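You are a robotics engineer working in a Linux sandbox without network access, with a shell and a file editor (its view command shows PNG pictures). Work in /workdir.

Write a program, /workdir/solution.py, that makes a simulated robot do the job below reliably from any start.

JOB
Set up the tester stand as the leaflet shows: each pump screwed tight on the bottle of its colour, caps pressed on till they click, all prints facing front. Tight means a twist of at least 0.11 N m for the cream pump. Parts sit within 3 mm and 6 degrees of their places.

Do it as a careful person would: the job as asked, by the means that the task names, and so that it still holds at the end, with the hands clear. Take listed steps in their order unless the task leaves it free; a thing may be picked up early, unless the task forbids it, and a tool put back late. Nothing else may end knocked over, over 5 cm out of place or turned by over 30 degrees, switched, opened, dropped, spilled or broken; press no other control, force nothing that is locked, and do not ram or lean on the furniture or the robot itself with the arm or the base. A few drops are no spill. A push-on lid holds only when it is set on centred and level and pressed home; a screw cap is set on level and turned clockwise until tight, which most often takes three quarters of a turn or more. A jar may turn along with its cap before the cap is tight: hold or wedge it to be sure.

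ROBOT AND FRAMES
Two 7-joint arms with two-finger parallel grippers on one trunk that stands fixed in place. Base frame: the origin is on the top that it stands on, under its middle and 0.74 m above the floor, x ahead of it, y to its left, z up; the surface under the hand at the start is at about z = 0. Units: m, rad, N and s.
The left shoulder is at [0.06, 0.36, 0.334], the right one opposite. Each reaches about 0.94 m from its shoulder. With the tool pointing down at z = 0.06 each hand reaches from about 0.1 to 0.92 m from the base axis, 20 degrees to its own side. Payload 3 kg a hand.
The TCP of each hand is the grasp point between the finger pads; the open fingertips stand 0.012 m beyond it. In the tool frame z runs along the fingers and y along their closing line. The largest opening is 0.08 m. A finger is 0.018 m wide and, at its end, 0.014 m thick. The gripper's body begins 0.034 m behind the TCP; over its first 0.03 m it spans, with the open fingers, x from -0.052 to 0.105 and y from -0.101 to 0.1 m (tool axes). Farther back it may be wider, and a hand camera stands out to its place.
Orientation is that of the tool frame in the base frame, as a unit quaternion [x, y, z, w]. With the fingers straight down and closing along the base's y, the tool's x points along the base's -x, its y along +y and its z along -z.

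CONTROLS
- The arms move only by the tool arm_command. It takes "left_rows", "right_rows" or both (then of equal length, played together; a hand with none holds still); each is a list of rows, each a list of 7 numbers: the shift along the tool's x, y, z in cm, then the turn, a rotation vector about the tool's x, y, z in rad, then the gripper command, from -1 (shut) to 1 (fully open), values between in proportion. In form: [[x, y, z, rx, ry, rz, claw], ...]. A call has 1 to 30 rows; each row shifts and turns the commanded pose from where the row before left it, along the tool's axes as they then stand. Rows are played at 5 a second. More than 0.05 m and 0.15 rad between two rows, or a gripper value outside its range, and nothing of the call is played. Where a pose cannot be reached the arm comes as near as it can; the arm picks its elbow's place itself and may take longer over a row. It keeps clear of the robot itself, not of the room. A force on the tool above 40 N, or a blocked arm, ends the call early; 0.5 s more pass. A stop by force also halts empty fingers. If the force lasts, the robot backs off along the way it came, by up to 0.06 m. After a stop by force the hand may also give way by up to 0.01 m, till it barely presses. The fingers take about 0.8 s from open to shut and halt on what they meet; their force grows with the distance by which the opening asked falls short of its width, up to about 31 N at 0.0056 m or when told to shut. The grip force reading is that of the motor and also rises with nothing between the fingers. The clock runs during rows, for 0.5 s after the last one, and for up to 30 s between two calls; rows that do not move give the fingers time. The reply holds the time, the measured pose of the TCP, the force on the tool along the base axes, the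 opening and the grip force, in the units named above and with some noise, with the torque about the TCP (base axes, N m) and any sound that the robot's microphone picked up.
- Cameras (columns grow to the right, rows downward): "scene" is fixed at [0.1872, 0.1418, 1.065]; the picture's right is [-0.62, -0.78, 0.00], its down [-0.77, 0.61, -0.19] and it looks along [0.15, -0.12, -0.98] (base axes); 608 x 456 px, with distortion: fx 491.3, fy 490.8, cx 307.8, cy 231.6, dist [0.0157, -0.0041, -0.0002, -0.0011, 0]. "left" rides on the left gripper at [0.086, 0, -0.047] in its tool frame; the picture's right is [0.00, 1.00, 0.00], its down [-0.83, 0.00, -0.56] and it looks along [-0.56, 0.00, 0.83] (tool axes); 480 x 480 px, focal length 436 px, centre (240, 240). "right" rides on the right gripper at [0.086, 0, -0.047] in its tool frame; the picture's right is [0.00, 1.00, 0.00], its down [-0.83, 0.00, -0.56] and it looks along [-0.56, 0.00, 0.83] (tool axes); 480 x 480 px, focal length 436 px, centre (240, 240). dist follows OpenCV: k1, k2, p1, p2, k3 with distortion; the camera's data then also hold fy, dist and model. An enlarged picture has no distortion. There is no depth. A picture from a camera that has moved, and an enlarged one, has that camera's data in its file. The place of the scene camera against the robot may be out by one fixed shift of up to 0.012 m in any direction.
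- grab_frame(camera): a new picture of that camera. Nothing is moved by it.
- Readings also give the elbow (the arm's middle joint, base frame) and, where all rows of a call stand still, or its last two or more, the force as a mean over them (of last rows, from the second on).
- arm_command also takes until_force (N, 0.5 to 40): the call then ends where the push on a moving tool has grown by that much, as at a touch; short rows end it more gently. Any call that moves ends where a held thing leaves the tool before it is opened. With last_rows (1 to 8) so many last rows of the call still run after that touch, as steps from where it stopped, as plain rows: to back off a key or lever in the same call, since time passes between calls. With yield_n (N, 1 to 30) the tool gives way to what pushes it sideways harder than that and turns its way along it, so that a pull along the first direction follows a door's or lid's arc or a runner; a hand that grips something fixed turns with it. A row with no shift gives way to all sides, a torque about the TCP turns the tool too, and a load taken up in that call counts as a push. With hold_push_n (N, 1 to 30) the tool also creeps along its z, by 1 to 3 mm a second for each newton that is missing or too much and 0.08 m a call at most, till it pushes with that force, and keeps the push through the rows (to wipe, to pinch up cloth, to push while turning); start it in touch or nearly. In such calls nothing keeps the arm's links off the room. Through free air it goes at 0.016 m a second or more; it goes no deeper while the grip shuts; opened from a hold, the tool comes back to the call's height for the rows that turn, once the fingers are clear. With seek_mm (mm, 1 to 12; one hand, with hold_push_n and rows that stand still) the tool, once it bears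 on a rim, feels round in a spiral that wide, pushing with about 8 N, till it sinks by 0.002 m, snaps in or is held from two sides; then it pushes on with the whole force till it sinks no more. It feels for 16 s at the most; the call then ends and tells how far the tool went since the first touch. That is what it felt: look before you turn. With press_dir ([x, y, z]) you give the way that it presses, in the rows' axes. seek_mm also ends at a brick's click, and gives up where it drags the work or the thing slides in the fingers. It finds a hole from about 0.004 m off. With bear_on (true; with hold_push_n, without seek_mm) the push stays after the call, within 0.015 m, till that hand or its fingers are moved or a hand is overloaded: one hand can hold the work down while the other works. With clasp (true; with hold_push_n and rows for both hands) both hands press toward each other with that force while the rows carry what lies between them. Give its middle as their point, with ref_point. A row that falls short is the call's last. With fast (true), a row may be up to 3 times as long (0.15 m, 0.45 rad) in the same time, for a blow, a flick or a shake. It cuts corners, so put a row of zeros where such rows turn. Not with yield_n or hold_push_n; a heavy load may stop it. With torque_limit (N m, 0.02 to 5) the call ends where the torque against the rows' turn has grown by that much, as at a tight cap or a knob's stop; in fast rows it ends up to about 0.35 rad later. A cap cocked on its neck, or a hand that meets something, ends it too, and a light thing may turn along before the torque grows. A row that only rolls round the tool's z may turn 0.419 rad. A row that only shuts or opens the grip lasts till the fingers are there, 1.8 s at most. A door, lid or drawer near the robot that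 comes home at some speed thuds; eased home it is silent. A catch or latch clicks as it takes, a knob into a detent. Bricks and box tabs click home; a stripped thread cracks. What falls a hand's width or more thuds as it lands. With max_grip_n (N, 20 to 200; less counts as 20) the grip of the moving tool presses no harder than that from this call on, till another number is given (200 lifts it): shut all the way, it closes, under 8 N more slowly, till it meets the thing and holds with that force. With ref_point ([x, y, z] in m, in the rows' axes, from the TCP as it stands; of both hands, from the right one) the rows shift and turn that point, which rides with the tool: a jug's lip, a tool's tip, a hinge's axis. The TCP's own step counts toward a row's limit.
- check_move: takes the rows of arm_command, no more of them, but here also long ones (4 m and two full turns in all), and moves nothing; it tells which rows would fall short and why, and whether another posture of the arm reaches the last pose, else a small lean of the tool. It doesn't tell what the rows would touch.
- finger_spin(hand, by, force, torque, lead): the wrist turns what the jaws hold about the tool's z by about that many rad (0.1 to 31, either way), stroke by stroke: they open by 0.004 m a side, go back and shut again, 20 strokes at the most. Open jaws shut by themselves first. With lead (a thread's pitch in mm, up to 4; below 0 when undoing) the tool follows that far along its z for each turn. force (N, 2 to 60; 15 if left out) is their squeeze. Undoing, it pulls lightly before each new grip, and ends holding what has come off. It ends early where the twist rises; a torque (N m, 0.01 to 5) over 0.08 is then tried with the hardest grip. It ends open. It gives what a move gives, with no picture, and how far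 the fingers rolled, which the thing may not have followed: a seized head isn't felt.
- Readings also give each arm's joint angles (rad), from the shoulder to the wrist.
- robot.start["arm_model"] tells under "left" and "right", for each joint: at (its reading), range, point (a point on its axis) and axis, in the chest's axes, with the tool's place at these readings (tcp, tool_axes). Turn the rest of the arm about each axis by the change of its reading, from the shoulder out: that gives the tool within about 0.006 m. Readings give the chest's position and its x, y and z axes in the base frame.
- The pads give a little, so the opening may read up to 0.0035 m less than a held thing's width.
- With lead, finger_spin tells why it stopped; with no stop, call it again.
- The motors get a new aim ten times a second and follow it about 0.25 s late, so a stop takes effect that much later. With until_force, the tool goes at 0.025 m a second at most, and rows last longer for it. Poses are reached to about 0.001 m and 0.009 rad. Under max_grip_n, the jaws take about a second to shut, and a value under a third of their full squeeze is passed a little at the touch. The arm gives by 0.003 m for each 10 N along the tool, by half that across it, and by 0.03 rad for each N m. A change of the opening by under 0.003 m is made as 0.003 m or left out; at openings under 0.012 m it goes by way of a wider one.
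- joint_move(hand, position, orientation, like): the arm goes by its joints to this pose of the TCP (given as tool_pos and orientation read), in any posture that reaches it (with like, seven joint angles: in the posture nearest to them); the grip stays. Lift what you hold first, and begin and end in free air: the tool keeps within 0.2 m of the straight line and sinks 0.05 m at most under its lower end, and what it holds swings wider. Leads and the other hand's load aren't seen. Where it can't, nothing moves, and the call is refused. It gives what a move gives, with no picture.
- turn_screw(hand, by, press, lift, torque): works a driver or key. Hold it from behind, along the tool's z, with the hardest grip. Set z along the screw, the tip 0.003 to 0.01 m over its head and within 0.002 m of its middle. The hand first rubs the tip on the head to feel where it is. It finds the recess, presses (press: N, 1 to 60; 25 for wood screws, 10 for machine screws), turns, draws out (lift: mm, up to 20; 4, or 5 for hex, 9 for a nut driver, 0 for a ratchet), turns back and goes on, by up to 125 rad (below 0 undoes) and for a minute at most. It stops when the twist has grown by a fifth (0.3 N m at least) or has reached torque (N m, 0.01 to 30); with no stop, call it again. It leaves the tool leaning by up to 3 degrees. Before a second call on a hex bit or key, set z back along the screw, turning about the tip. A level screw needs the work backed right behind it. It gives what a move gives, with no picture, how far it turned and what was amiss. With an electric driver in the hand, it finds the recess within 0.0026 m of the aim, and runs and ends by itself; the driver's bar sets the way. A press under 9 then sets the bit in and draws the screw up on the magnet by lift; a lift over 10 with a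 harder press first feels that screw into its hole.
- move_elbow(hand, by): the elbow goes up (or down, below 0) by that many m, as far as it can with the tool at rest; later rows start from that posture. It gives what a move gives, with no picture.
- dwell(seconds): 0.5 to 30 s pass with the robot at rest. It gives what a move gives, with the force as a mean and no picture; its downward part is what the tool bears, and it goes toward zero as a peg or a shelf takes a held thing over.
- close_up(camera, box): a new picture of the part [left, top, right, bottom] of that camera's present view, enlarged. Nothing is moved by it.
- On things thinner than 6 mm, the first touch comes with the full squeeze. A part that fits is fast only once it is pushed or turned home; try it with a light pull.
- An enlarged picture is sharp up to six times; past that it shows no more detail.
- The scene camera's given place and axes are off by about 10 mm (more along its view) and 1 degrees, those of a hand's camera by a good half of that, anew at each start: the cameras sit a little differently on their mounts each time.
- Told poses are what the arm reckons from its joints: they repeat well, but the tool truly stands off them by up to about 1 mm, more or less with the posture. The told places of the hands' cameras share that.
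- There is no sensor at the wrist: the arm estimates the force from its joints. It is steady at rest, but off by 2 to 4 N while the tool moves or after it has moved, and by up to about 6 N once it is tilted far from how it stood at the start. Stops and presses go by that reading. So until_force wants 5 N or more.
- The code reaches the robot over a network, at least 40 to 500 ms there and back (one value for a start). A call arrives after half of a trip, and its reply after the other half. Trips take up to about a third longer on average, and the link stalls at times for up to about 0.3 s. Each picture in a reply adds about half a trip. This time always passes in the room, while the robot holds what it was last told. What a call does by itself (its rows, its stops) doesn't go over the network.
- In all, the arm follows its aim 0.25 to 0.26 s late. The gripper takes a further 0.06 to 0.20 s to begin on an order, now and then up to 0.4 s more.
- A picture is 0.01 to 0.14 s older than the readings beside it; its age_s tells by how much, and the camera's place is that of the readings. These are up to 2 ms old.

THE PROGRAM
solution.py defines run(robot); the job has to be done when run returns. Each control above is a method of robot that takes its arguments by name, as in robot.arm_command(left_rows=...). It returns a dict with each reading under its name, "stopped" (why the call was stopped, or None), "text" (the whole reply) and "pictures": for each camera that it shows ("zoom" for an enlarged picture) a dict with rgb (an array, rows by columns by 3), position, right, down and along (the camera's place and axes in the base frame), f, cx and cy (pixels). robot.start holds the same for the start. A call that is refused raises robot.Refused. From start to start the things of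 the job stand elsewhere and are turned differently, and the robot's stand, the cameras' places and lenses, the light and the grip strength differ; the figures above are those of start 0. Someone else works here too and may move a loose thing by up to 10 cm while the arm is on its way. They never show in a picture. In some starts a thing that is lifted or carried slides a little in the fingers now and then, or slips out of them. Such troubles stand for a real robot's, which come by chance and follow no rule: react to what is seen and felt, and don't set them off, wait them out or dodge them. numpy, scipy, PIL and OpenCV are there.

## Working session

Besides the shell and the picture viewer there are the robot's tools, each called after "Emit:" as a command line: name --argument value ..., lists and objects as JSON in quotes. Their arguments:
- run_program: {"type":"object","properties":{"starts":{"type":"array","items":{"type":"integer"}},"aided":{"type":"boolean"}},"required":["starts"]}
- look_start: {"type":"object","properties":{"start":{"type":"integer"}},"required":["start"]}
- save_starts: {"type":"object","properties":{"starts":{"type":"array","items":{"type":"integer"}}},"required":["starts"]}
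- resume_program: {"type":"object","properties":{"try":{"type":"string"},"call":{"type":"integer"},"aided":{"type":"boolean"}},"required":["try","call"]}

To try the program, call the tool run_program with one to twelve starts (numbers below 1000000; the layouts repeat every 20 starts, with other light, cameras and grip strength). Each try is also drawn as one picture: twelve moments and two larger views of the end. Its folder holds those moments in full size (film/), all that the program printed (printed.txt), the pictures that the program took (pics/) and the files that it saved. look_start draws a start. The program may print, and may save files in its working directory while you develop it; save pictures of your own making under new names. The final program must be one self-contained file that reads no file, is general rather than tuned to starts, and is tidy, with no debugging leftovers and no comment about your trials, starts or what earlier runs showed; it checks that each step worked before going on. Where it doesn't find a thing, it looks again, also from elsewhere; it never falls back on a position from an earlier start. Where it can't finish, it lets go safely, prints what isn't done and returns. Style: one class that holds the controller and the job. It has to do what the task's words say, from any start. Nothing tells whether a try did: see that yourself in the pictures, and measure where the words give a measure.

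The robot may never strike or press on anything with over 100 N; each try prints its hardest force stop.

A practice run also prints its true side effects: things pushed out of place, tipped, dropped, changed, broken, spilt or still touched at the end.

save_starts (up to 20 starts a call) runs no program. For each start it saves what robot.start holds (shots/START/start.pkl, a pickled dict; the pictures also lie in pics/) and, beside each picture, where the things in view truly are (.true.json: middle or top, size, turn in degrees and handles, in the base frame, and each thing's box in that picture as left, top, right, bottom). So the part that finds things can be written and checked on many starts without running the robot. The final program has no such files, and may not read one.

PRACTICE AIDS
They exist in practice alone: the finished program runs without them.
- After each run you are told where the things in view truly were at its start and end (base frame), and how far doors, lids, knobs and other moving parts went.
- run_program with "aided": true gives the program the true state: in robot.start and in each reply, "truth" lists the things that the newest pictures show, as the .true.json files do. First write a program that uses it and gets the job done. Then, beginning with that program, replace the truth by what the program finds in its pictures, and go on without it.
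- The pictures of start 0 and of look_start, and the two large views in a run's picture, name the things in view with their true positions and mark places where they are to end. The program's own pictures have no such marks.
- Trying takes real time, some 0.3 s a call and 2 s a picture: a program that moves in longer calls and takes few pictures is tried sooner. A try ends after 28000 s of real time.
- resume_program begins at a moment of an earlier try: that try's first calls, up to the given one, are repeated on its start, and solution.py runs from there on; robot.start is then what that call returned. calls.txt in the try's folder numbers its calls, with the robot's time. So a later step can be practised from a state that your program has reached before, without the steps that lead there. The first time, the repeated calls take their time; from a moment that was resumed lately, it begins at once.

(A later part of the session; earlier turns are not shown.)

View /workdir/pics/survey0.png

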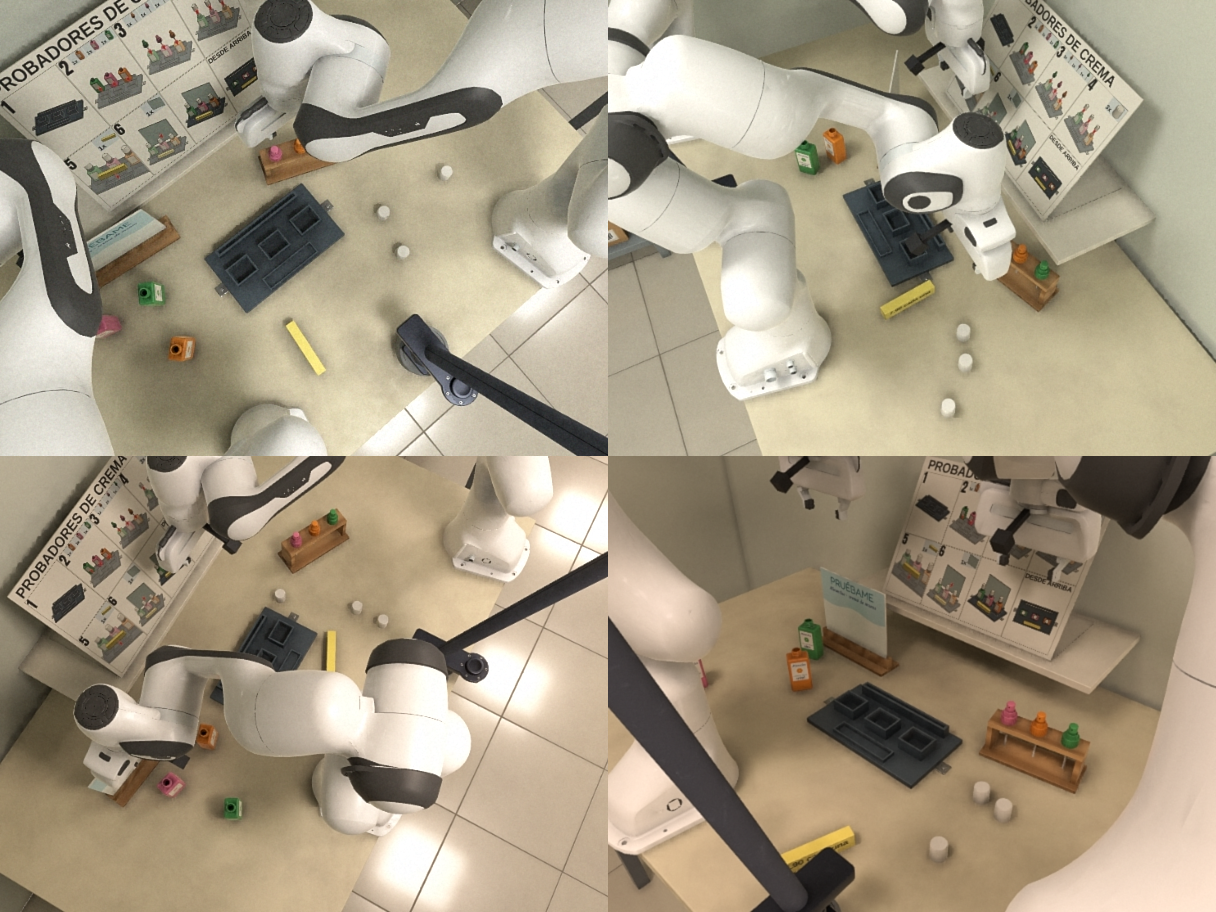

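View /workdir/pics/survey1.png

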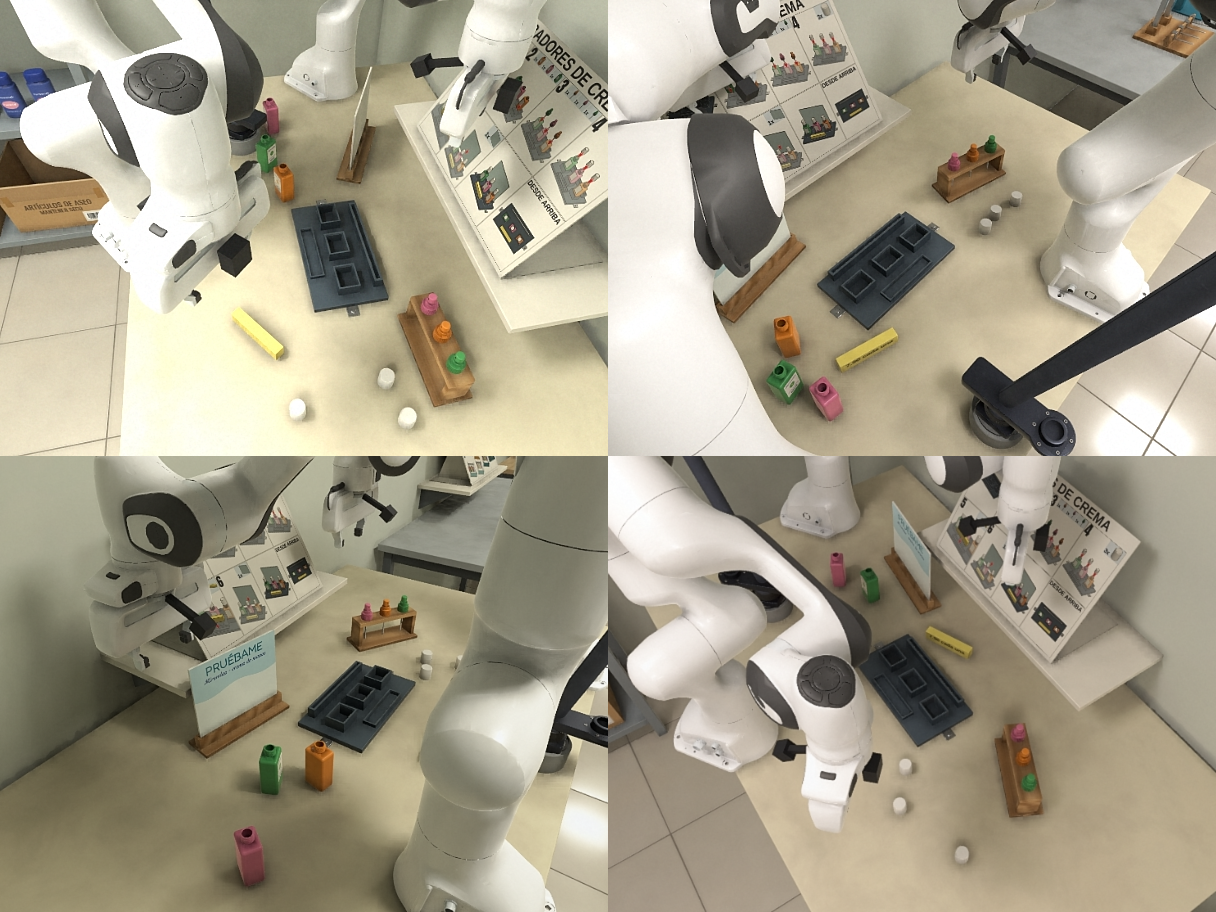

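View /workdir/pics/survey2.png

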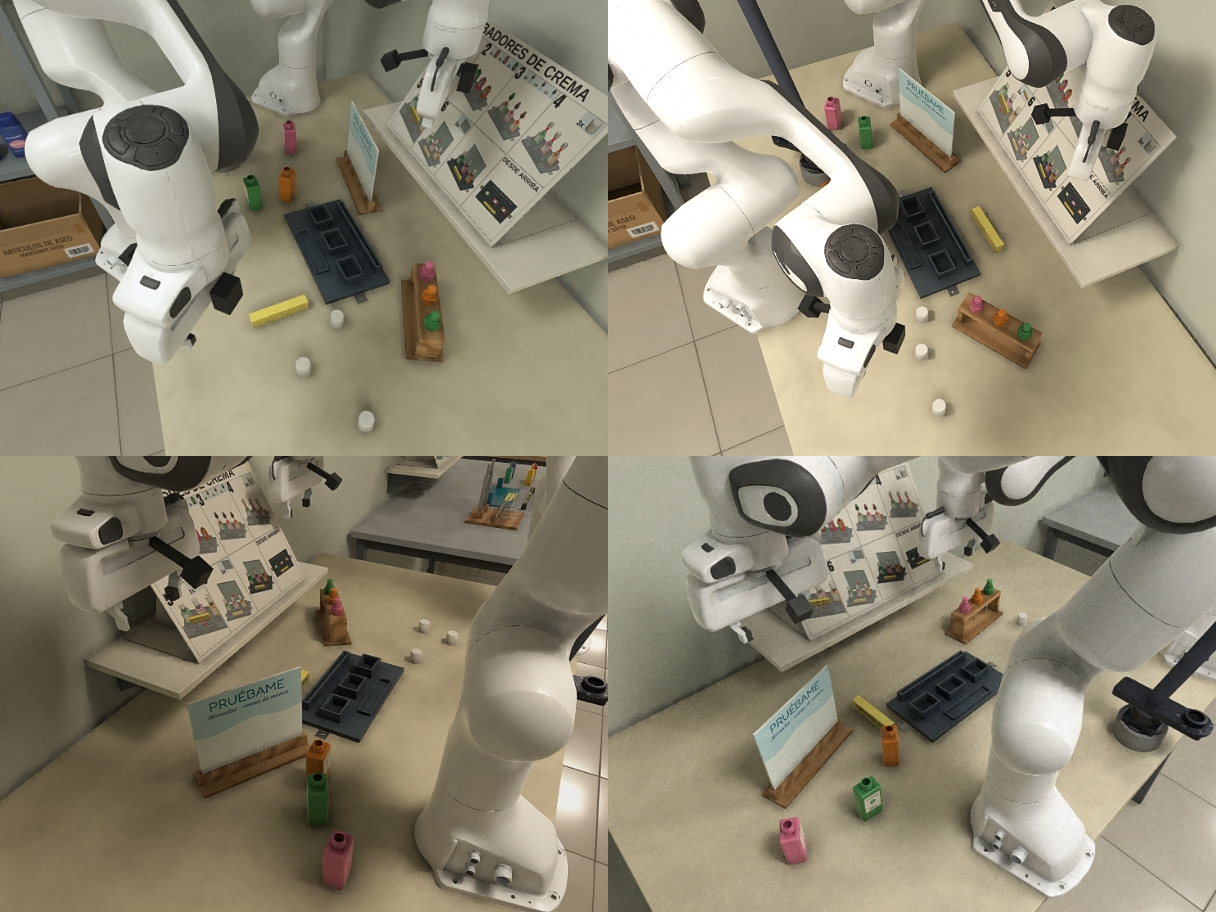

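View /workdir/pics/survey3.png

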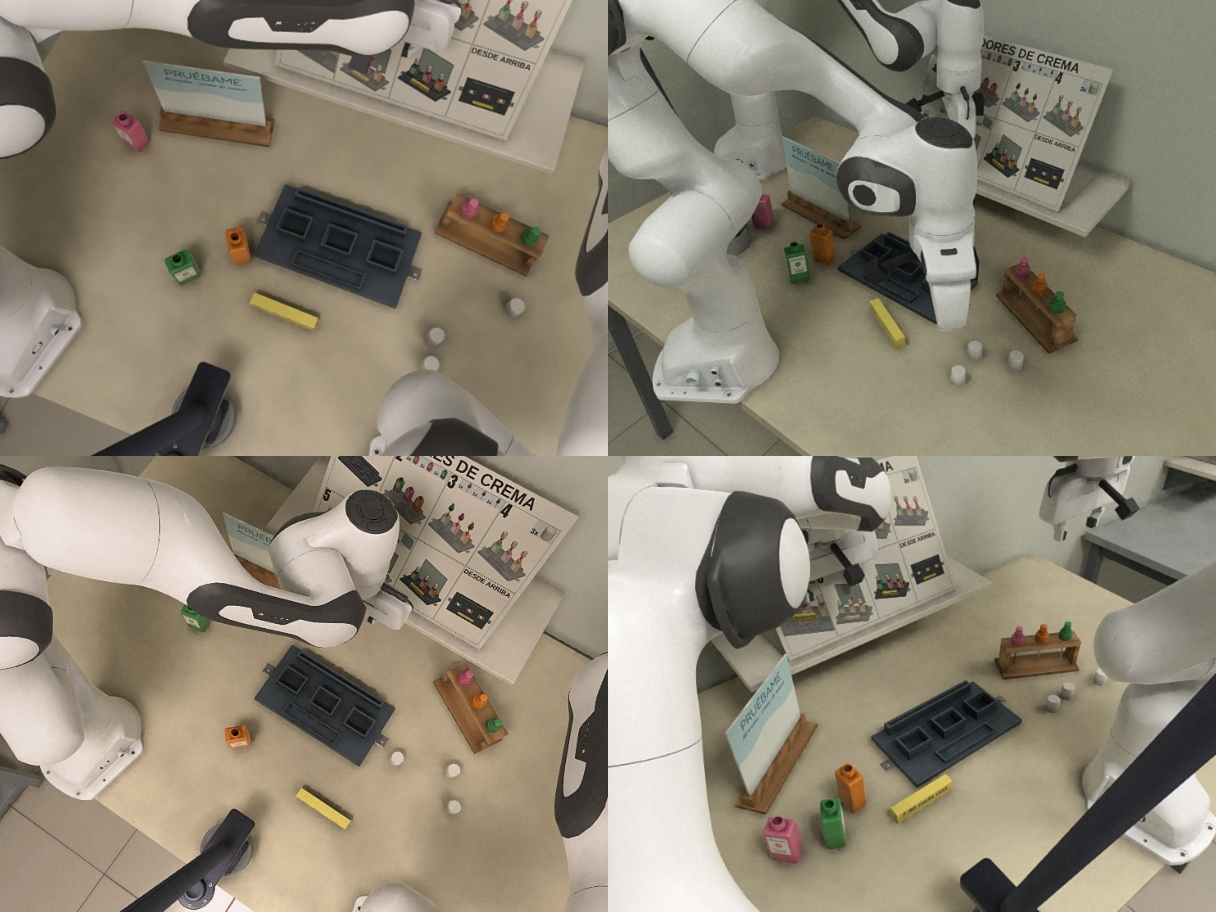

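View /workdir/pics/survey4.png

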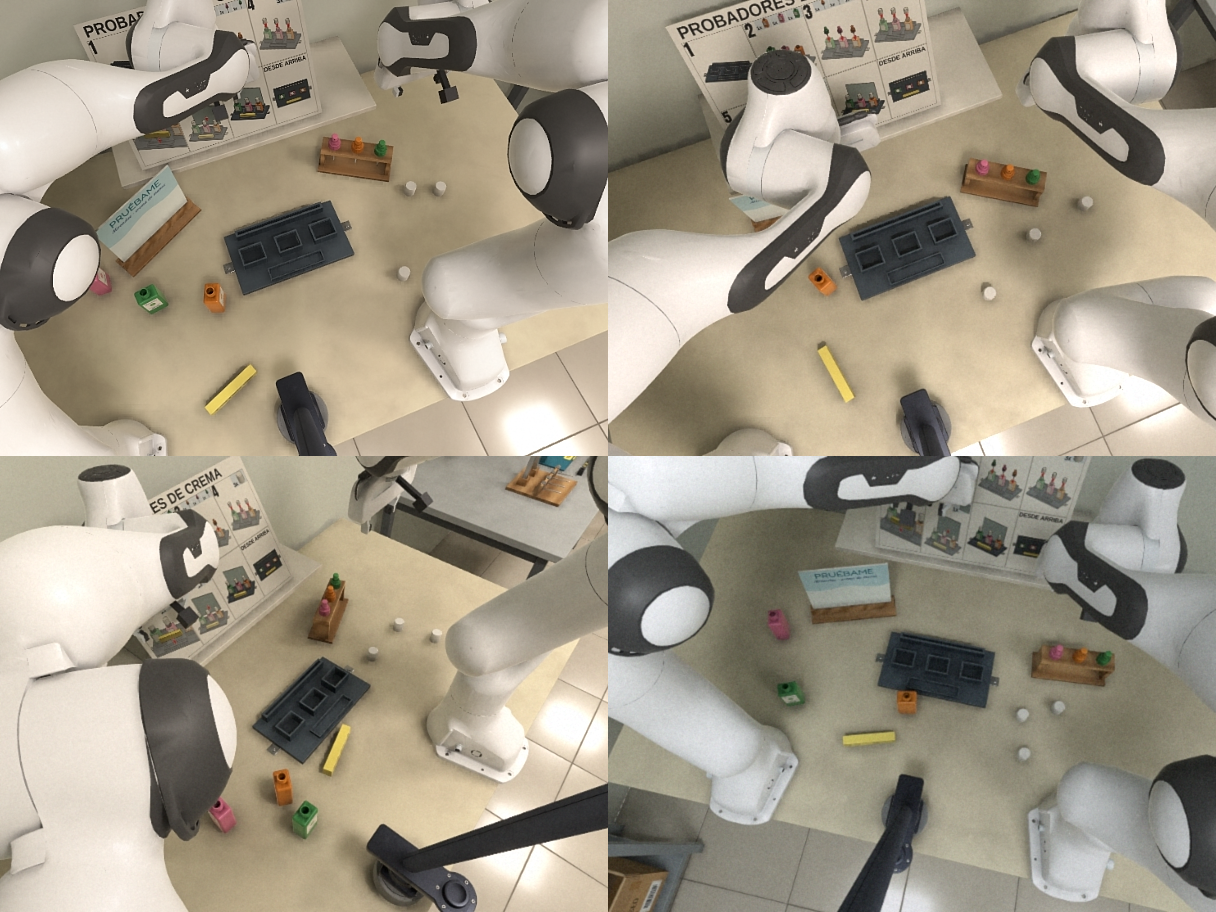

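```bash
cd /workdir; cat > solution.py <<'E'
import numpy as np, time
from scipy.spatial.transform import Rotation as Rot
from PIL import Image
def run(robot):
    s=robot.start
    t=time.time()
    rows=[[4.5,0,-2,0,0,0,1]]*6
    r=robot.arm_command(left_rows=[[3,3,-2,0,0,0,1]]*6,right_rows=[[3,-4,-2,0,0,0,1]]*8 if 0 else [[3,-3.5,-1.5,0,0,0,1]]*6)
    print(r['text'], list(r['pictures']), time.time()-t)
    print({k:v for k,v in r.items() if k not in('text','pictures')})
    p=r['pictures'].get('scene') or robot.grab_frame(camera='scene')['pictures']['scene']
    def proj(X):
        d=np.array(X)-p['position']; z=d@p['along']
        return np.array([p['cx']+p['f']*(d@p['right'])/z,p['cy']+p['f']*(d@p['down'])/z])
    L=[x for x in s['truth'] if x['name']=='leaflet'][0] if 'truth' in s and isinstance(s['truth'],list) else None
    print(s.get('truth'))
    c=np.array(L['centre']); a=np.radians(L['yaw']); u=np.array([np.cos(a),np.sin(a),0]); n=np.array([-np.sin(a),np.cos(a),0])
    up=n*0.17+np.array([0,0,.26]); 
    for j,v in enumerate((0.15,-0.27)):
        for i in range(4):
            X=c+u*0.105*(i-1.5)+up*v
            q=proj(X); w=p['f']*0.085/np.linalg.norm(X-p['position'])
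            box=[int(max(0,q[0]-w*1.33)),int(max(0,q[1]-w)),int(min(607,q[0]+w*1.33)),int(min(455,q[1]+w))]
            try:
                z=robot.close_up(camera='scene',box=box)
                print(z['text'],{k:(v if k!='rgb' else v.shape) for k,v in z['pictures']['zoom'].items()},time.time()-t)
            except robot.Refused as e: print(e)
E
```

```text
(no output)
```

Emit:
run_program --starts '[17]' --aided true

```text
start 17: the program ran to its end; ended at 5 s after 10 calls; force stops 0; side effects: none; picture: runs/003_start17/film.png
truly, at the start (base frame, m): hand cream bottle middle [0.347, 0.095, 0.048], turned 21.0 degrees; poster card middle [0.521, 0.092, 0.098], turned -96.0 degrees; price block middle [0.162, 0.134, 0.013], turned -170.0 degrees; cream pump middle [0.387, -0.402, 0.064], turned -123.0 degrees; dust cap middle [0.198, -0.227, 0.015], turned -124.0 degrees; cream pump middle [0.447, -0.309, 0.064], turned -123.0 degrees; dust cap middle [0.28, -0.371, 0.015], turned -115.0 degrees; cream pump middle [0.417, -0.356, 0.064], turned -123.0 degrees; dust cap middle [0.305, -0.511, 0.015], turned -121.0 degrees; leaflet middle [0.687, -0.059, 0.273], turned -90.0 degrees; pump rack middle [0.417, -0.356, 0.037], turned -123.0 degrees; card rest middle [0.521, 0.092, 0.016], turned -96.0 degrees
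truly, at the end (base frame, m): hand cream bottle middle [0.414, 0.201, 0.048], turned -28.0 degrees; hand cream bottle middle [0.347, 0.095, 0.048], turned 21.0 degrees; poster card middle [0.521, 0.092, 0.098], turned -96.0 degrees; price block middle [0.162, 0.134, 0.013], turned -170.0 degrees; cream pump middle [0.387, -0.402, 0.064], turned -123.0 degrees; dust cap middle [0.198, -0.227, 0.015], turned -124.0 degrees; cream pump middle [0.447, -0.309, 0.064], turned -123.0 degrees; dust cap middle [0.28, -0.371, 0.015], turned -115.0 degrees; cream pump middle [0.417, -0.356, 0.064], turned -123.0 degrees; dust cap middle [0.305, -0.511, 0.015], turned -121.0 degrees
': array([-0.3686, -0.9296,  0.    ]), 'down': array([-0.9007,  0.3571, -0.2474]), 'along': array([ 0.2299, -0.0912, -0.9689]), 'f': 2605.6, 'cx': 1286.0, 'cy': 1115.3, 'age_s': 0.043, 'rgb': (454, 608, 3)} 2.529043197631836
5.26 times; it has an f, cx and cy of its own {'position': array([ 0.1261, -0.0213,  1.0791]), 'right': array([-0.3686, -0.9296,  0.    ]), 'down': array([-0.9007,  0.3571, -0.2474]), 'along': array([ 0.2299, -0.0912, -0.9689]), 'f': 2593.2, 'cx': 983.6, 'cy': 1211.6, 'age_s': 0.069, 'rgb': (454, 608, 3)} 3.123735189437866
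5.30 times; it has an f, cx and cy of its own {'position': array([ 0.1261, -0.0213,  1.0791]), 'right': array([-0.3686, -0.9296,  0.    ]), 'down': array([-0.9007,  0.3571, -0.2474]), 'along': array([ 0.2299, -0.0912, -0.9689]), 'f': 2611.7, 'cx': 695.9, 'cy': 1230.6, 'age_s': 0.104, 'rgb': (454, 608, 3)} 3.701282501220703
5.39 times; it has an f, cx and cy of its own {'position': array([ 0.1261, -0.0213,  1.0791]), 'right': array([-0.3686, -0.9296,  0.    ]), 'down': array([-0.9007,  0.3571, -0.2474]), 'along': array([ 0.2299, -0.0912, -0.9689]), 'f': 2657.1, 'cx': 407.3, 'cy': 1252.1, 'age_s': 0.063, 'rgb': (454, 608, 3)} 4.2491443157196045
5.54 times; it has an f, cx and cy of its own {'position': array([ 0.1261, -0.0213,  1.0791]), 'right': array([-0.3686, -0.9296,  0.    ]), 'down': array([-0.9007,  0.3571, -0.2474]), 'along': array([ 0.2299, -0.0912, -0.9689]), 'f': 2730.2, 'cx': 1161.3, 'cy': 811.3, 'age_s': 0.042, 'rgb': (454, 608, 3)} 4.850385427474976
5.55 times; it has an f, cx and cy of its own {'position': array([ 0.1261, -0.0213,  1.0791]), 'right': array([-0.3686, -0.9296,  0.    ]), 'down': array([-0.9007,  0.3571, -0.2474]), 'along': array([ 0.2299, -0.0912, -0.9689]), 'f': 2733.0, 'cx': 880.8, 'cy': 911.9, 'age_s': 0.077, 'rgb': (454, 608, 3)} 5.378391265869141
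5.55 times; it has an f, cx and cy of its own {'position': array([ 0.1261, -0.0213,  1.0791]), 'right': array([-0.3686, -0.9296,  0.    ]), 'down': array([-0.9007,  0.3571, -0.2474]), 'along': array([ 0.2299, -0.0912, -0.9689]), 'f': 2735.8, 'cx': 604.6, 'cy': 1012.6, 'age_s': 0.056, 'rgb': (454, 608, 3)} 5.976217031478882
5.63 times; it has an f, cx and cy of its own {'position': array([ 0.1261, -0.0213,  1.0791]), 'right': array([-0.3686, -0.9296,  0.    ]), 'down': array([-0.9007,  0.3571, -0.2474]), 'along': array([ 0.2299, -0.0912, -0.9689]), 'f': 2771.8, 'cx': 330.5, 'cy': 1121.2, 'age_s': 0.081, 'rgb': (454, 608, 3)} 6.649122476577759
```

```bash
cd /workdir; ls runs/003_start17 runs/003_start17/*/; head -c 3500 runs/003_start17/printed.txt; cat runs/003_start17/calls.txt | cut -c1-200; cat > mont.py <<'E'
import sys
from PIL import Image
out=sys.argv[1]; n=int(sys.argv[2]); sc=float(sys.argv[3]); fs=sys.argv[4:]
ims=[Image.open(f).convert('RGB') for f in fs]
ims=[i.resize((int(i.width*sc),int(i.height*sc)),Image.LANCZOS) for i in ims]
w=max(i.width for i in ims);h=max(i.height for i in ims)
M=Image.new('RGB',(w*n,h*((len(ims)+n-1)//n)))
for k,i in enumerate(ims): M.paste(i,(w*(k%n),h*(k//n)))
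M.save(out)
E
python3 mont.py pics/a.png 2 1 $(ls runs/003_start17/pics/*zoom*.png | head -4); python3 mont.py pics/b.png 2 1 $(ls runs/003_start17/pics/*zoom*.png | tail -4)
```

```text
runs/003_start17:
calls.txt
film
film.png
pics
printed.txt
solution.py

runs/003_start17/film/:
00_0s.png
01_0s.png
02_0s.png
03_2s.png
04_2s.png
05_2s.png
06_2s.png
07_2s.png
08_2s.png
09_5s.png
10_5s.png
11_5s.png

runs/003_start17/pics/:
000_left.json
000_left.png
000_right.json
000_right.png
000_scene.json
000_scene.png
002_scene.json
002_scene.png
003_zoom.json
003_zoom.png
004_zoom.json
004_zoom.png
005_zoom.json
005_zoom.png
006_zoom.json
006_zoom.png
007_zoom.json
007_zoom.png
008_zoom.json
008_zoom.png
009_zoom.json
009_zoom.png
010_zoom.json
010_zoom.png
time: 1.9
left_tool_pos: [0.3053, 0.1785, 0.411]
left_orientation: [0.0, 1.0, -0.002, 0.002]
left_contact_force: [1.0, 0.1, 0.5]
left_torque: [-0.1, 0.01, 0.22]
left_gripper_width: 0.08
left_grasp_force: 0.0
left_joint angles: [0.579, -0.827, 0.044, 2.587, 0.033, 1.377, 0.602]
left_elbow: [-0.0899, 0.4541, 0.6081]
right_tool_pos: [0.2699, -0.6464, 0.4009]
right_orientation: [-0.001, 1.0, 0.003, 0.002]
right_contact_force: [-0.4, -3.0, -2.1]
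right_torque: [0.19, 0.01, -0.12]
right_gripper_width: 0.08
right_grasp_force: 0.1
right_joint angles: [-0.469, -0.702, -0.38, 2.492, -0.243, 1.323, -0.705]
right_elbow: [-0.0841, -0.3221, 0.6251]
left joints allow a turn about the tool's z of: [5.411, -2.269]
right joints allow a turn about the tool's z of: [4.014, -3.665]
chest position: [-0.0, -0.0001, 0.3339]
chest axes: [[1.0, 0.0, 0.0], [0.0, 1.0, 0.0], [0.0, 0.0, 1.0]] [] 1.2493693828582764
{'stopped': None, 'time': 1.9, 'left_tool_pos': [0.3053, 0.1785, 0.411], 'left_orientation': [0.0, 1.0, -0.002, 0.002], 'left_contact_force': [1.0, 0.1, 0.5], 'left_torque': [-0.1, 0.01, 0.22], 'left_gripper_width': 0.08, 'left_grasp_force': 0.0, 'left_joint angles': [0.579, -0.827, 0.044, 2.587, 0.033, 1.377, 0.602], 'left_elbow': [-0.0899, 0.4541, 0.6081], 'right_tool_pos': [0.2699, -0.6464, 0.4009], 'right_orientation': [-0.001, 1.0, 0.003, 0.002], 'right_contact_force': [-0.4, -3.0, -2.1], 'right_torque': [0.19, 0.01, -0.12], 'right_gripper_width': 0.08, 'right_grasp_force': 0.1, 'right_joint angles': [-0.469, -0.702, -0.38, 2.492, -0.243, 1.323, -0.705], 'right_elbow': [-0.0841, -0.3221, 0.6251], "left joints allow a turn about the tool's z of": [5.411, -2.269], "right joints allow a turn about the tool's z of": [4.014, -3.665], 'chest position': [-0.0, -0.0001, 0.3339], 'chest axes': [[1.0, 0.0, 0.0], [0.0, 1.0, 0.0], [0.0, 0.0, 1.0]], 'truth': [{'name': 'hand cream bottle', 'centre': [0.347, 0.095, 0.048], 'size': [0.044, 0.032, 0.095], 'yaw': 21.0, 'tilt': 0, 'foot_top_z': [0.0, 0.095]}, {'name': 'poster card', 'centre': [0.521, 0.092, 0.098], 'size': [0.2, 0.004, 0.18], 'yaw': -96.0, 'tilt': 0, 'foot_top_z': [0.008, 0.188]}, {'name': 'price block', 'centre': [0.162, 0.134, 0.013], 'size': [0.12, 0.02, 0.026], 'yaw': -170.0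, 'tilt': 0, 'foot_top_z': [0.0, 0.026]}, {'name': 'cream pump', 'centre': [0.387, -0.402, 0.064], 'size': [0.028, 0.028, 0.1], 'yaw': -123.0, 'tilt': 0, 'foot_top_z': [0.014, 0.114]}, {'name': 'dust cap', 'centre': [0.198, -0.227, 0.015], 'size': [0.027, 0.027, 0.029], 'yaw': -124.0, 'tilt': 0, 'foot_top_z': [0.0, 0.029]}, {'name': 'cream pump', 'centre': [0.447, -0.309, 0.064], 'size': [0.028, 0.028, 0.1], 'yaw': -123.0, 'tilt': 0, 'foot_top_z': [0.014, 0.114]}, {'name': 'dust cap', 'centre': [0.28, -0.371, 0.015], 'size': [0.027, 0.027, 0.029], 'yaw': -115.0, 'tilt': 0, 'foot_top_z': [0.0, 0.029]}, {'name': 'cream pump', 'centre': [0.417, -0.356, 0.064], 'size': [0.028, 0.028, 0.1], 'yaw': -123.0, 'tilt': 0, 'foot_top_z': [0.014, 0.114]}, {'name': 'dust cap', 'centre': [0.305, -0.511, 0.015], 'size': [0.027, 0.027, 0.029], 'yaw': -121.0, 'tilt': 0, 'foot_top_z': [0.0, 0.029]}]}
[{'name': 'hand cream bottle', 'centre': [0.347, 0.095, 0.048], 'size': [0.044, 0.032, 0.095], 'yaw': 21.0, 'tilt': 0, 'foot_top_z': [0.0, 0.095]}, {'name': 'poster card', 'centre': [0.521, 0.092, 0.098], 'size': [0.2, 0.004, 0.18], 'yaw': -96.0, 'tilt': 0, 'foot_top_z': [0.008, 0.188]}, {'name': 'price block', 'centre': [0.162, 0.134, 0.013], 'size': [01 1.9 s arm_command
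2 2.1 s grab_frame
3 2.5 s close_up
4 2.8 s close_up
5 3.2 s close_up
6 3.5 s close_up
7 3.9 s close_up
8 4.3 s close_up
9 4.7 s close_up
10 5.0 s close_up
```

View /workdir/pics/a.png

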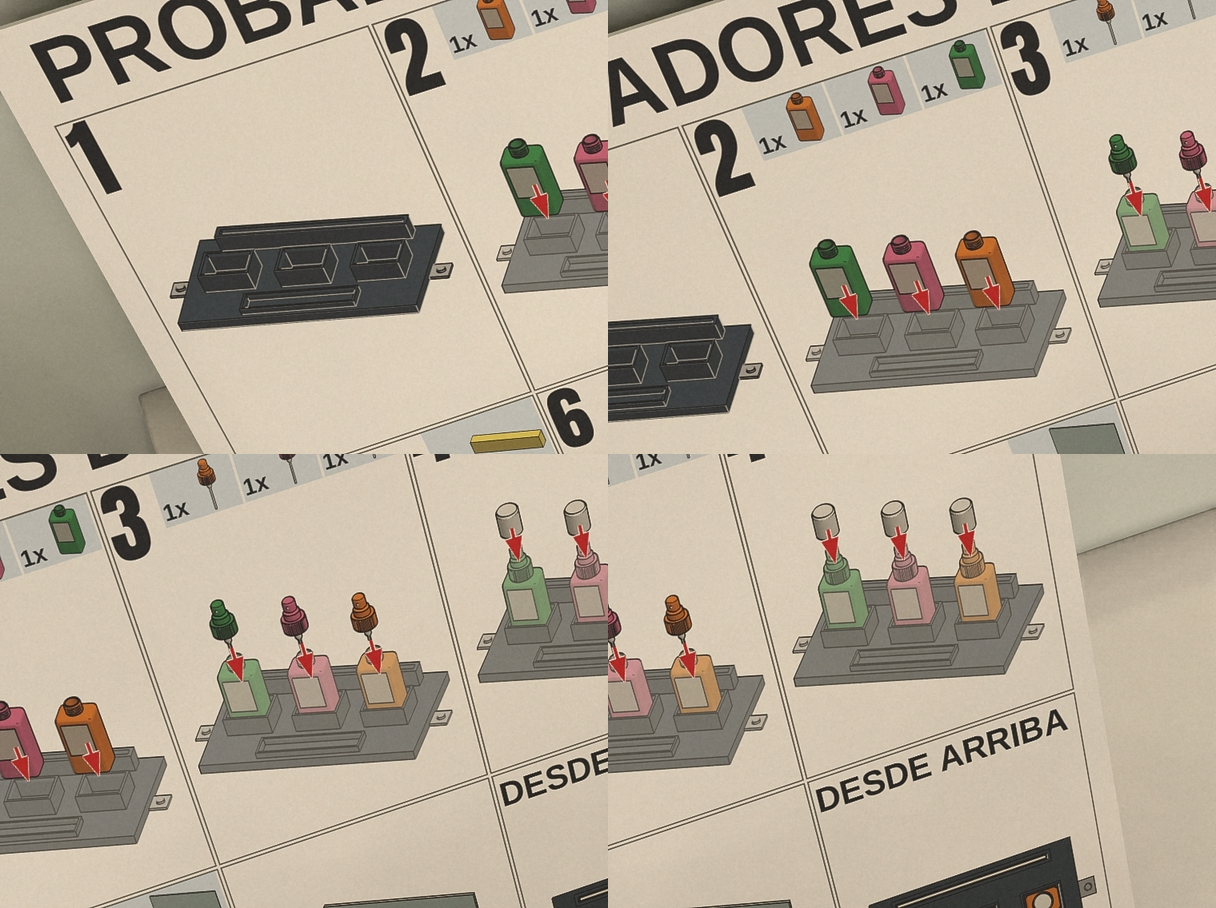

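View /workdir/pics/b.png

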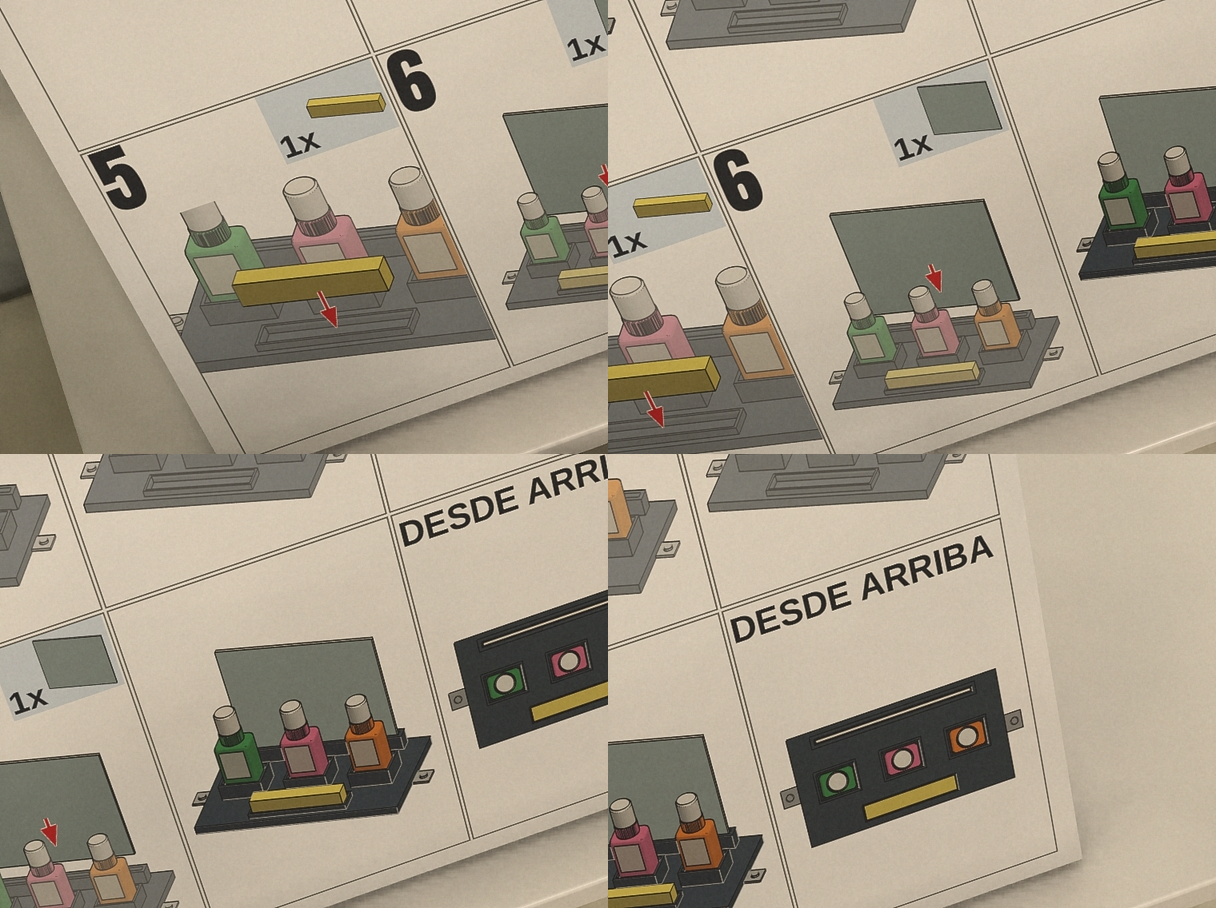

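```bash
cd /workdir
cat > base_dev.py <<'E'
import numpy as np, time, pickle, json
from scipy.spatial.transform import Rotation as Rot
CAM=np.array([0.086,0,-0.047]); ALONG=np.array([-0.5625,0,0.8268])
def Rz(a): return Rot.from_rotvec([0,0,a]).as_matrix()
def Ry(a): return Rot.from_rotvec([0,a,0]).as_matrix()
def Rx(a): return Rot.from_rotvec([a,0,0]).as_matrix()
DOWN=np.diag([-1.,1,-1])
def ori(yaw,pitch=0): return Rz(yaw)@Ry(pitch)@DOWN
class Dev:
    def __init__(s,robot):
        s.r=robot; s.last=robot.start; s.claw={'left':1,'right':1}; s.log=[]; s.n=0
    def pose(s,h): return np.array(s.last[h+'_tool_pos']),Rot.from_quat(s.last[h+'_orientation']).as_matrix()
    def call(s,name,**k):
        r=getattr(s.r,name)(**k); s.n+=1
        if 'left_tool_pos' in r: s.last=r
        return r
    def go(s,h,p,R=None,step=0.045,hold=0,**k):
        p0,R0=s.pose(h); p=np.array(p,float); R=R0 if R is None else R
        rv=Rot.from_matrix(R0.T@R).as_rotvec()
        n=int(max(1,np.ceil(np.linalg.norm(p-p0)/step),np.ceil(np.linalg.norm(rv)/0.14)))
        rows=[];Rc=R0
        for i in range(n):
            rows.append([*(Rc.T@(p-p0)/n*100),*(rv/n),s.claw[h]]); Rc=Rc@Rot.from_rotvec(rv/n).as_matrix()
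        rows+=[[0,0,0,0,0,0,s.claw[h]]]*hold
        rows=[[float(x) for x in r] for r in rows]
        for i in range(0,len(rows),30):
            r=s.call('arm_command',**{h+'_rows':rows[i:i+30]},**k)
            if r['stopped']: print('STOP',r['stopped']); break
        p1,R1=s.pose(h)
        e=np.linalg.norm(p1-p); a=np.linalg.norm(Rot.from_matrix(R1.T@R).as_rotvec())
        if e>0.003 or a>0.02: print('short',h,p.round(3),round(e,4),round(a,3),r['text'][:200].split('\n')[0])
        return r
    def grip(s,h,w,n=1,**k):
        s.claw[h]=float(np.clip(w/0.04-1,-1,1))
        return s.call('arm_command',**{h+'_rows':[[0,0,0,0,0,0,s.claw[h]]]*n},**k)
    def view(s,h,X,yaw,d,pitch=0):
        R=ori(yaw,pitch); p=np.array(X)-R@(ALONG*d+CAM)
        return s.go(h,p,R,hold=1)
    def snap(s,h,tag,box=None):
        r=s.call('grab_frame',camera=h) if box is None else s.call('close_up',camera=h,box=[int(b) for b in box])
        pic=list(r['pictures'].values())[0]
        e=dict(tag=tag,cam=h,n=s.n,pic=pic,truth=r.get('truth'),last={k:v for k,v in s.last.items() if k not in('pictures','text','truth')})
        s.log.append(e); return r
    def save(s): pickle.dump(s.log,open('log.pkl','wb'))
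E
cat base_dev.py > solution.py; cat >> solution.py <<'E'
def run(robot):
    D=Dev(robot); rad=np.radians
    D.go('right',[0.3,-0.55,0.4]); D.go('left',[0.35,0.3,0.4])
    D.snap('scene','scene')
    S=[0.36,0.1,0.01]
    for yaw,d,pi in [(0,.45,.55),(0,.33,0),(-45,.33,0),(-90,.33,0),(-135,.33,0),(-60,.3,.55),(45,.33,0),(90,.36,0),(0,.30,.55)]:
        D.view('left',S,rad(yaw),d,pi); D.snap('left','stand')
    for b in [(0,0,240,240),(240,0,480,240),(0,240,240,480),(240,240,480,480),(120,120,360,360)]: D.snap('left','standz',b)
    print(D.last['text'])
    B=[0.31,0.375,0.05]
    for yaw,d,pi in [(45,.24,0),(0,.24,0),(-45,.24,0),(-90,.3,0),(0,.24,.55)]:
        D.view('left',B,rad(yaw),d,pi); D.snap('left','bottle'); D.snap('left','bottlez',(140,140,340,340))
    D.go('left',[0.3,0.35,0.35],ori(0))
    for yaw,d,pi in [(0,.42,0),(0,.42,.4)]:
        D.view('left',[0.547,0.353,0.1],rad(yaw),d,pi); D.snap('left','card')
    for yaw,d,pi in [(-90,.26,0),(-135,.26,0),(-90,.3,.5)]:
        D.view('left',[0.153,0.182,0.013],rad(yaw),d,pi); D.snap('left','block')
    D.go('left',[0.3,0.55,0.4],ori(0))
    D.go('right',[0.35,-0.2,0.35])
    for yaw,d,pi in [(-21,.26,0),(30,.26,0),(70,.28,0),(0,.28,.55)]:
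        D.view('right',[0.481,-0.07,0.07],rad(yaw),d,pi); D.snap('right','rack'); D.snap('right','rackz',(160,160,320,320))
    for yaw,d,pi in [(0,.2,0),(60,.2,0),(0,.22,.55)]:
        D.view('right',[0.269,-0.129,0.015],rad(yaw),d,pi); D.snap('right','cap'); D.snap('right','capz',(180,180,300,300))
    for yaw,d,pi in [(0,.33,0),(45,.33,0),(90,.33,0),(135,.33,0),(60,.3,.55)]:
        D.view('right',S,rad(yaw),d,pi); D.snap('right','stand')
    D.go('right',[0.3,-0.1,0.4],ori(0,-0.3)); D.snap('right','leaflet')
    D.go('right',[0.3,0.05,0.35],ori(0,-0.4)); D.snap('right','leaflet')
    D.go('right',[0.35,-0.1,0.25],ori(0)); D.snap('right','fingers')
    p=D.snap('scene','scene')['pictures']['scene']
    def proj(X):
        d=np.array(X)-p['position']; z=d@p['along']
        return np.array([p['cx']+p['f']*(d@p['right'])/z,p['cy']+p['f']*(d@p['down'])/z])
    for w in (0.04,0.02,0.0):
        D.grip('right',w,3); print(D.last['right_gripper_width'],D.last['right_grasp_force']); D.snap('right','fingers')
    r=robot.check_move(right_rows=[[0,-50,0,0,0,0,1],[-60,0,0,0,0,0,1],[0,0,0,0,0,4,1]]); print(r)
    D.save()
E
```

```text
(no output)
```

Emit:
run_program --starts '[0]' --aided true

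```text
start 0: the program ran to its end; ended at 100 s after 99 calls; force stops 0; side effects: none; picture: runs/004_start0/film.png
truly, at the start (base frame, m): hand cream bottle middle [0.435, 0.359, 0.048], turned -31.0 degrees; hand cream bottle middle [0.445, 0.474, 0.048], turned -103.0 degrees; hand cream bottle middle [0.31, 0.375, 0.048], turned -45.0 degrees; poster card middle [0.547, 0.353, 0.098], turned -96.0 degrees; price block middle [0.153, 0.182, 0.013], turned -5.0 degrees; cream pump middle [0.462, -0.121, 0.064], turned -111.0 degrees; dust cap middle [0.177, -0.104, 0.015], turned -109.0 degrees; cream pump middle [0.5, -0.018, 0.064], turned -111.0 degrees; dust cap middle [0.269, -0.129, 0.015], turned -70.0 degrees; cream pump middle [0.481, -0.07, 0.064], turned -111.0 degrees; dust cap middle [0.251, -0.294, 0.015], turned -144.0 degrees; pump rack middle [0.481, -0.07, 0.037], turned -111.0 degrees; leaflet middle [0.684, 0.1, 0.273], turned -90.0 degrees; card rest middle [0.547, 0.353, 0.016], turned -96.0 degrees
truly, at the end (base frame, m): hand cream bottle middle [0.435, 0.359, 0.048], turned -31.0 degrees; hand cream bottle middle [0.445, 0.474, 0.048], turned -103.0 degrees; hand cream bottle middle [0.31, 0.375, 0.048], turned -45.0 degrees; poster card middle [0.547, 0.353, 0.098], turned -96.0 degrees; price block middle [0.153, 0.182, 0.013], turned -5.0 degrees; cream pump middle [0.462, -0.121, 0.064], turned -111.0 degrees; dust cap middle [0.177, -0.104, 0.015], turned -109.0 degrees; cream pump middle [0.5, -0.018, 0.064], turned -111.0 degrees; dust cap middle [0.269, -0.129, 0.015], turned -70.0 degrees; cream pump middle [0.481, -0.07, 0.064], turned -111.0 degrees; pump rack middle [0.481, -0.07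, 0.037], turned -111.0 degrees; leaflet middle [0.684, 0.1, 0.273], turned -90.0 degrees
 0.0974 1.485 time: 36.4
short left [0.31  0.458 0.251] 0.1476 2.185 time: 37.7
short left [0.347 0.375 0.205] 0.0805 0.78 time: 39.0
short left [0.3  0.35 0.35] 0.1475 0.618 time: 40.3
short left [0.397 0.353 0.4  ] 0.2241 0.618 time: 41.2
short left [0.526 0.353 0.435] 0.3302 0.699 time: 42.3
short left [0.153 0.242 0.181] 0.1588 2.187 time: 43.4
short left [0.196 0.225 0.181] 0.1339 2.937 time: 44.5
0.0401 0.1
0.0199 0.0
0.0 23.8
{'stopped': None, 'text': 'right hand would fall short: row 2, 3 (row 2: the arm is stretched; short by 0.132 m and 0.0 rad; no clear posture reaches the last pose from here)', 'right hand would fall short': 'row 2, 3 (row 2: the arm is stretched; short by 0.132 m and 0.0 rad; no clear posture reaches the last pose from here)', 'truth': [{'name': 'hand cream bottle', 'centre': [0.435, 0.359, 0.048], 'size': [0.044, 0.032, 0.095], 'yaw': -31.0, 'tilt': 0, 'foot_top_z': [0.0, 0.095]}, {'name': 'hand cream bottle', 'centre': [0.445, 0.474, 0.048], 'size': [0.044, 0.032, 0.095], 'yaw': -103.0, 'tilt': 0, 'foot_top_z': [0.0, 0.095]}, {'name': 'hand cream bottle', 'centre': [0.31, 0.375, 0.048], 'size': [0.044, 0.032, 0.095], 'yaw': -45.0, 'tilt': 0, 'foot_top_z': [0.0, 0.095]}, {'name': 'poster card', 'centre': [0.547, 0.353, 0.098], 'size': [0.2, 0.004, 0.18], 'yaw': -96.0, 'tilt': 0, 'foot_top_z': [0.008, 0.188]}, {'name': 'price block', 'centre': [0.153, 0.182, 0.013], 'size': [0.12, 0.02, 0.026], 'yaw': -5.0, 'tilt': 0, 'foot_top_z': [0.0, 0.026]}, {'name': 'cream pump', 'centre': [0.462, -0.121, 0.064], 'size': [0.028, 0.028, 0.1], 'yaw': -111.0, 'tilt': 0, 'foot_top_z': [0.014, 0.114]}, {'name': 'dust cap', 'centre': [0.177, -0.104, 0.015], 'size': [0.027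, 0.027, 0.029], 'yaw': -109.0, 'tilt': 0, 'foot_top_z': [0.0, 0.029]}, {'name': 'cream pump', 'centre': [0.5, -0.018, 0.064], 'size': [0.028, 0.028, 0.1], 'yaw': -111.0, 'tilt': 0, 'foot_top_z': [0.014, 0.114]}, {'name': 'dust cap', 'centre': [0.269, -0.129, 0.015], 'size': [0.027, 0.027, 0.029], 'yaw': -70.0, 'tilt': 0, 'foot_top_z': [0.0, 0.029]}, {'name': 'cream pump', 'centre': [0.481, -0.07, 0.064], 'size': [0.028, 0.028, 0.1], 'yaw': -111.0, 'tilt': 0, 'foot_top_z': [0.014, 0.114]}, {'name': 'pump rack', 'centre': [0.481, -0.07, 0.037], 'size': [0.18, 0.07, 0.074], 'yaw': -111.0, 'tilt': 0, 'foot_top_z': [0.0, 0.074]}, {'name': 'leaflet', 'centre': [0.684, 0.1, 0.273], 'size': [0.42, 0.193, 0.265], 'yaw': -90.0, 'tilt': 0, 'foot_top_z': [0.14, 0.405]}], 'pictures': {}}
```

```bash
cd /workdir; ls runs/004_start0; cut -c1-300 runs/004_start0/printed.txt | head -50; cat > lg.py <<'E'
import pickle,sys,numpy as np
from PIL import Image,ImageDraw
def load(run): return pickle.load(open(f'runs/{run}/log.pkl','rb'))
def mont(ims,out,n=3,sc=1,labels=None):
    ims=[Image.fromarray(i) if isinstance(i,np.ndarray) else i for i in ims]
    ims=[i.resize((int(i.width*sc),int(i.height*sc)),Image.LANCZOS) for i in ims]
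    w=max(i.width for i in ims);h=max(i.height for i in ims)
    M=Image.new('RGB',(w*n,h*((len(ims)+n-1)//n)))
    for k,i in enumerate(ims):
        M.paste(i,(w*(k%n),h*(k//n)))
        if labels: ImageDraw.Draw(M).text((w*(k%n)+3,h*(k//n)+3),str(labels[k]),fill=(255,0,0))
    M.save(out)
if __name__=='__main__':
    L=load(sys.argv[1]); idx=[int(x) for x in sys.argv[5:]]
    if not idx:
        print(' '.join(f"{i}:{e['tag']}" for i,e in enumerate(L)))
    else: mont([L[i]['pic']['rgb'] for i in idx],sys.argv[2],int(sys.argv[3]),float(sys.argv[4]),idx)
E
python3 lg.py 004_start0 x 1 1; python3 lg.py 004_start0 pics/a.png 3 1 1 2 3 4 5 6
```

```text
calls.txt
film
film.png
log.pkl
pics
printed.txt
solution.py
time: 29.4
left_tool_pos: [0.3947, 0.1006, 0.2256]
left_orientation: [-0.002, 0.962, 0.0, -0.271]
left_contact_force: [0.9, -0.5, 0.8]
left_torque: [0.13, -0.07, -0.13]
left_gripper_width: 0.0799
left_grasp_force: 0.1
left_joint angles: [-0.419, 0.089, 0.97, 2.271, 0.22, 1.299, 0.459]
left_elbow: [0.156, 0.3281, 0.645]
right_tool_pos: [0.3, -0.5498, 0.3999]
right_orientation: [0.0, 1.0, 0.0, 0.0]
right_contact_force: [1.7, 2.2, 0.3]
right_torque: [-0.15, 0.22, -0.09]
right_gripper_width: 0.0799
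right_grasp_force: 0.1
right_joint angles: [0.03, -0.963, -0.511, 2.587, -0.417, 1.463, -0.234]
right_elbow: [-0.1571, -0.4069, 0.5731]
left joints allow a turn about the tool's z of: [5.061, -1.571]
chest position: [0.0002, -0.0, 0.334]
chest axes: [[1.0, 0.0, 0.0], [0.0, 1.0, 0.0], [0.0, 0.0, 1.0]]
short left [0.275 0.34  0.201] 0.0305 0.107 time: 33.7
short left [0.261 0.375 0.201] 0.0679 0.701 time: 35.0
short left [0.275 0.41  0.201] 0.0974 1.485 time: 36.4
short left [0.31  0.458 0.251] 0.1476 2.185 time: 37.7
short left [0.347 0.375 0.205] 0.0805 0.78 time: 39.0
short left [0.3  0.35 0.35] 0.1475 0.618 time: 40.3
short left [0.397 0.353 0.4  ] 0.2241 0.618 time: 41.2
short left [0.526 0.353 0.435] 0.3302 0.699 time: 42.3
short left [0.153 0.242 0.181] 0.1588 2.187 time: 43.4
short left [0.196 0.225 0.181] 0.1339 2.937 time: 44.5
0.0401 0.1
0.0199 0.0
0.0 23.8
{'stopped': None, 'text': 'right hand would fall short: row 2, 3 (row 2: the arm is stretched; short by 0.132 m and 0.0 rad; no clear posture reaches the last pose from here)', 'right hand would fall short': 'row 2, 3 (row 2: the arm is stretched; short by 0.132 m and 0.0 rad; no clear posture reach
0:scene 1:stand 2:stand 3:stand 4:stand 5:stand 6:stand 7:stand 8:stand 9:stand 10:standz 11:standz 12:standz 13:standz 14:standz 15:bottle 16:bottlez 17:bottle 18:bottlez 19:bottle 20:bottlez 21:bottle 22:bottlez 23:bottle 24:bottlez 25:card 26:card 27:block 28:block 29:block 30:rack 31:rackz 32:rack 33:rackz 34:rack 35:rackz 36:rack 37:rackz 38:cap 39:capz 40:cap 41:capz 42:cap 43:capz 44:stand 45:stand 46:stand 47:stand 48:stand 49:leaflet 50:leaflet 51:fingers 52:scene 53:fingers 54:fingers 55:fingers
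```

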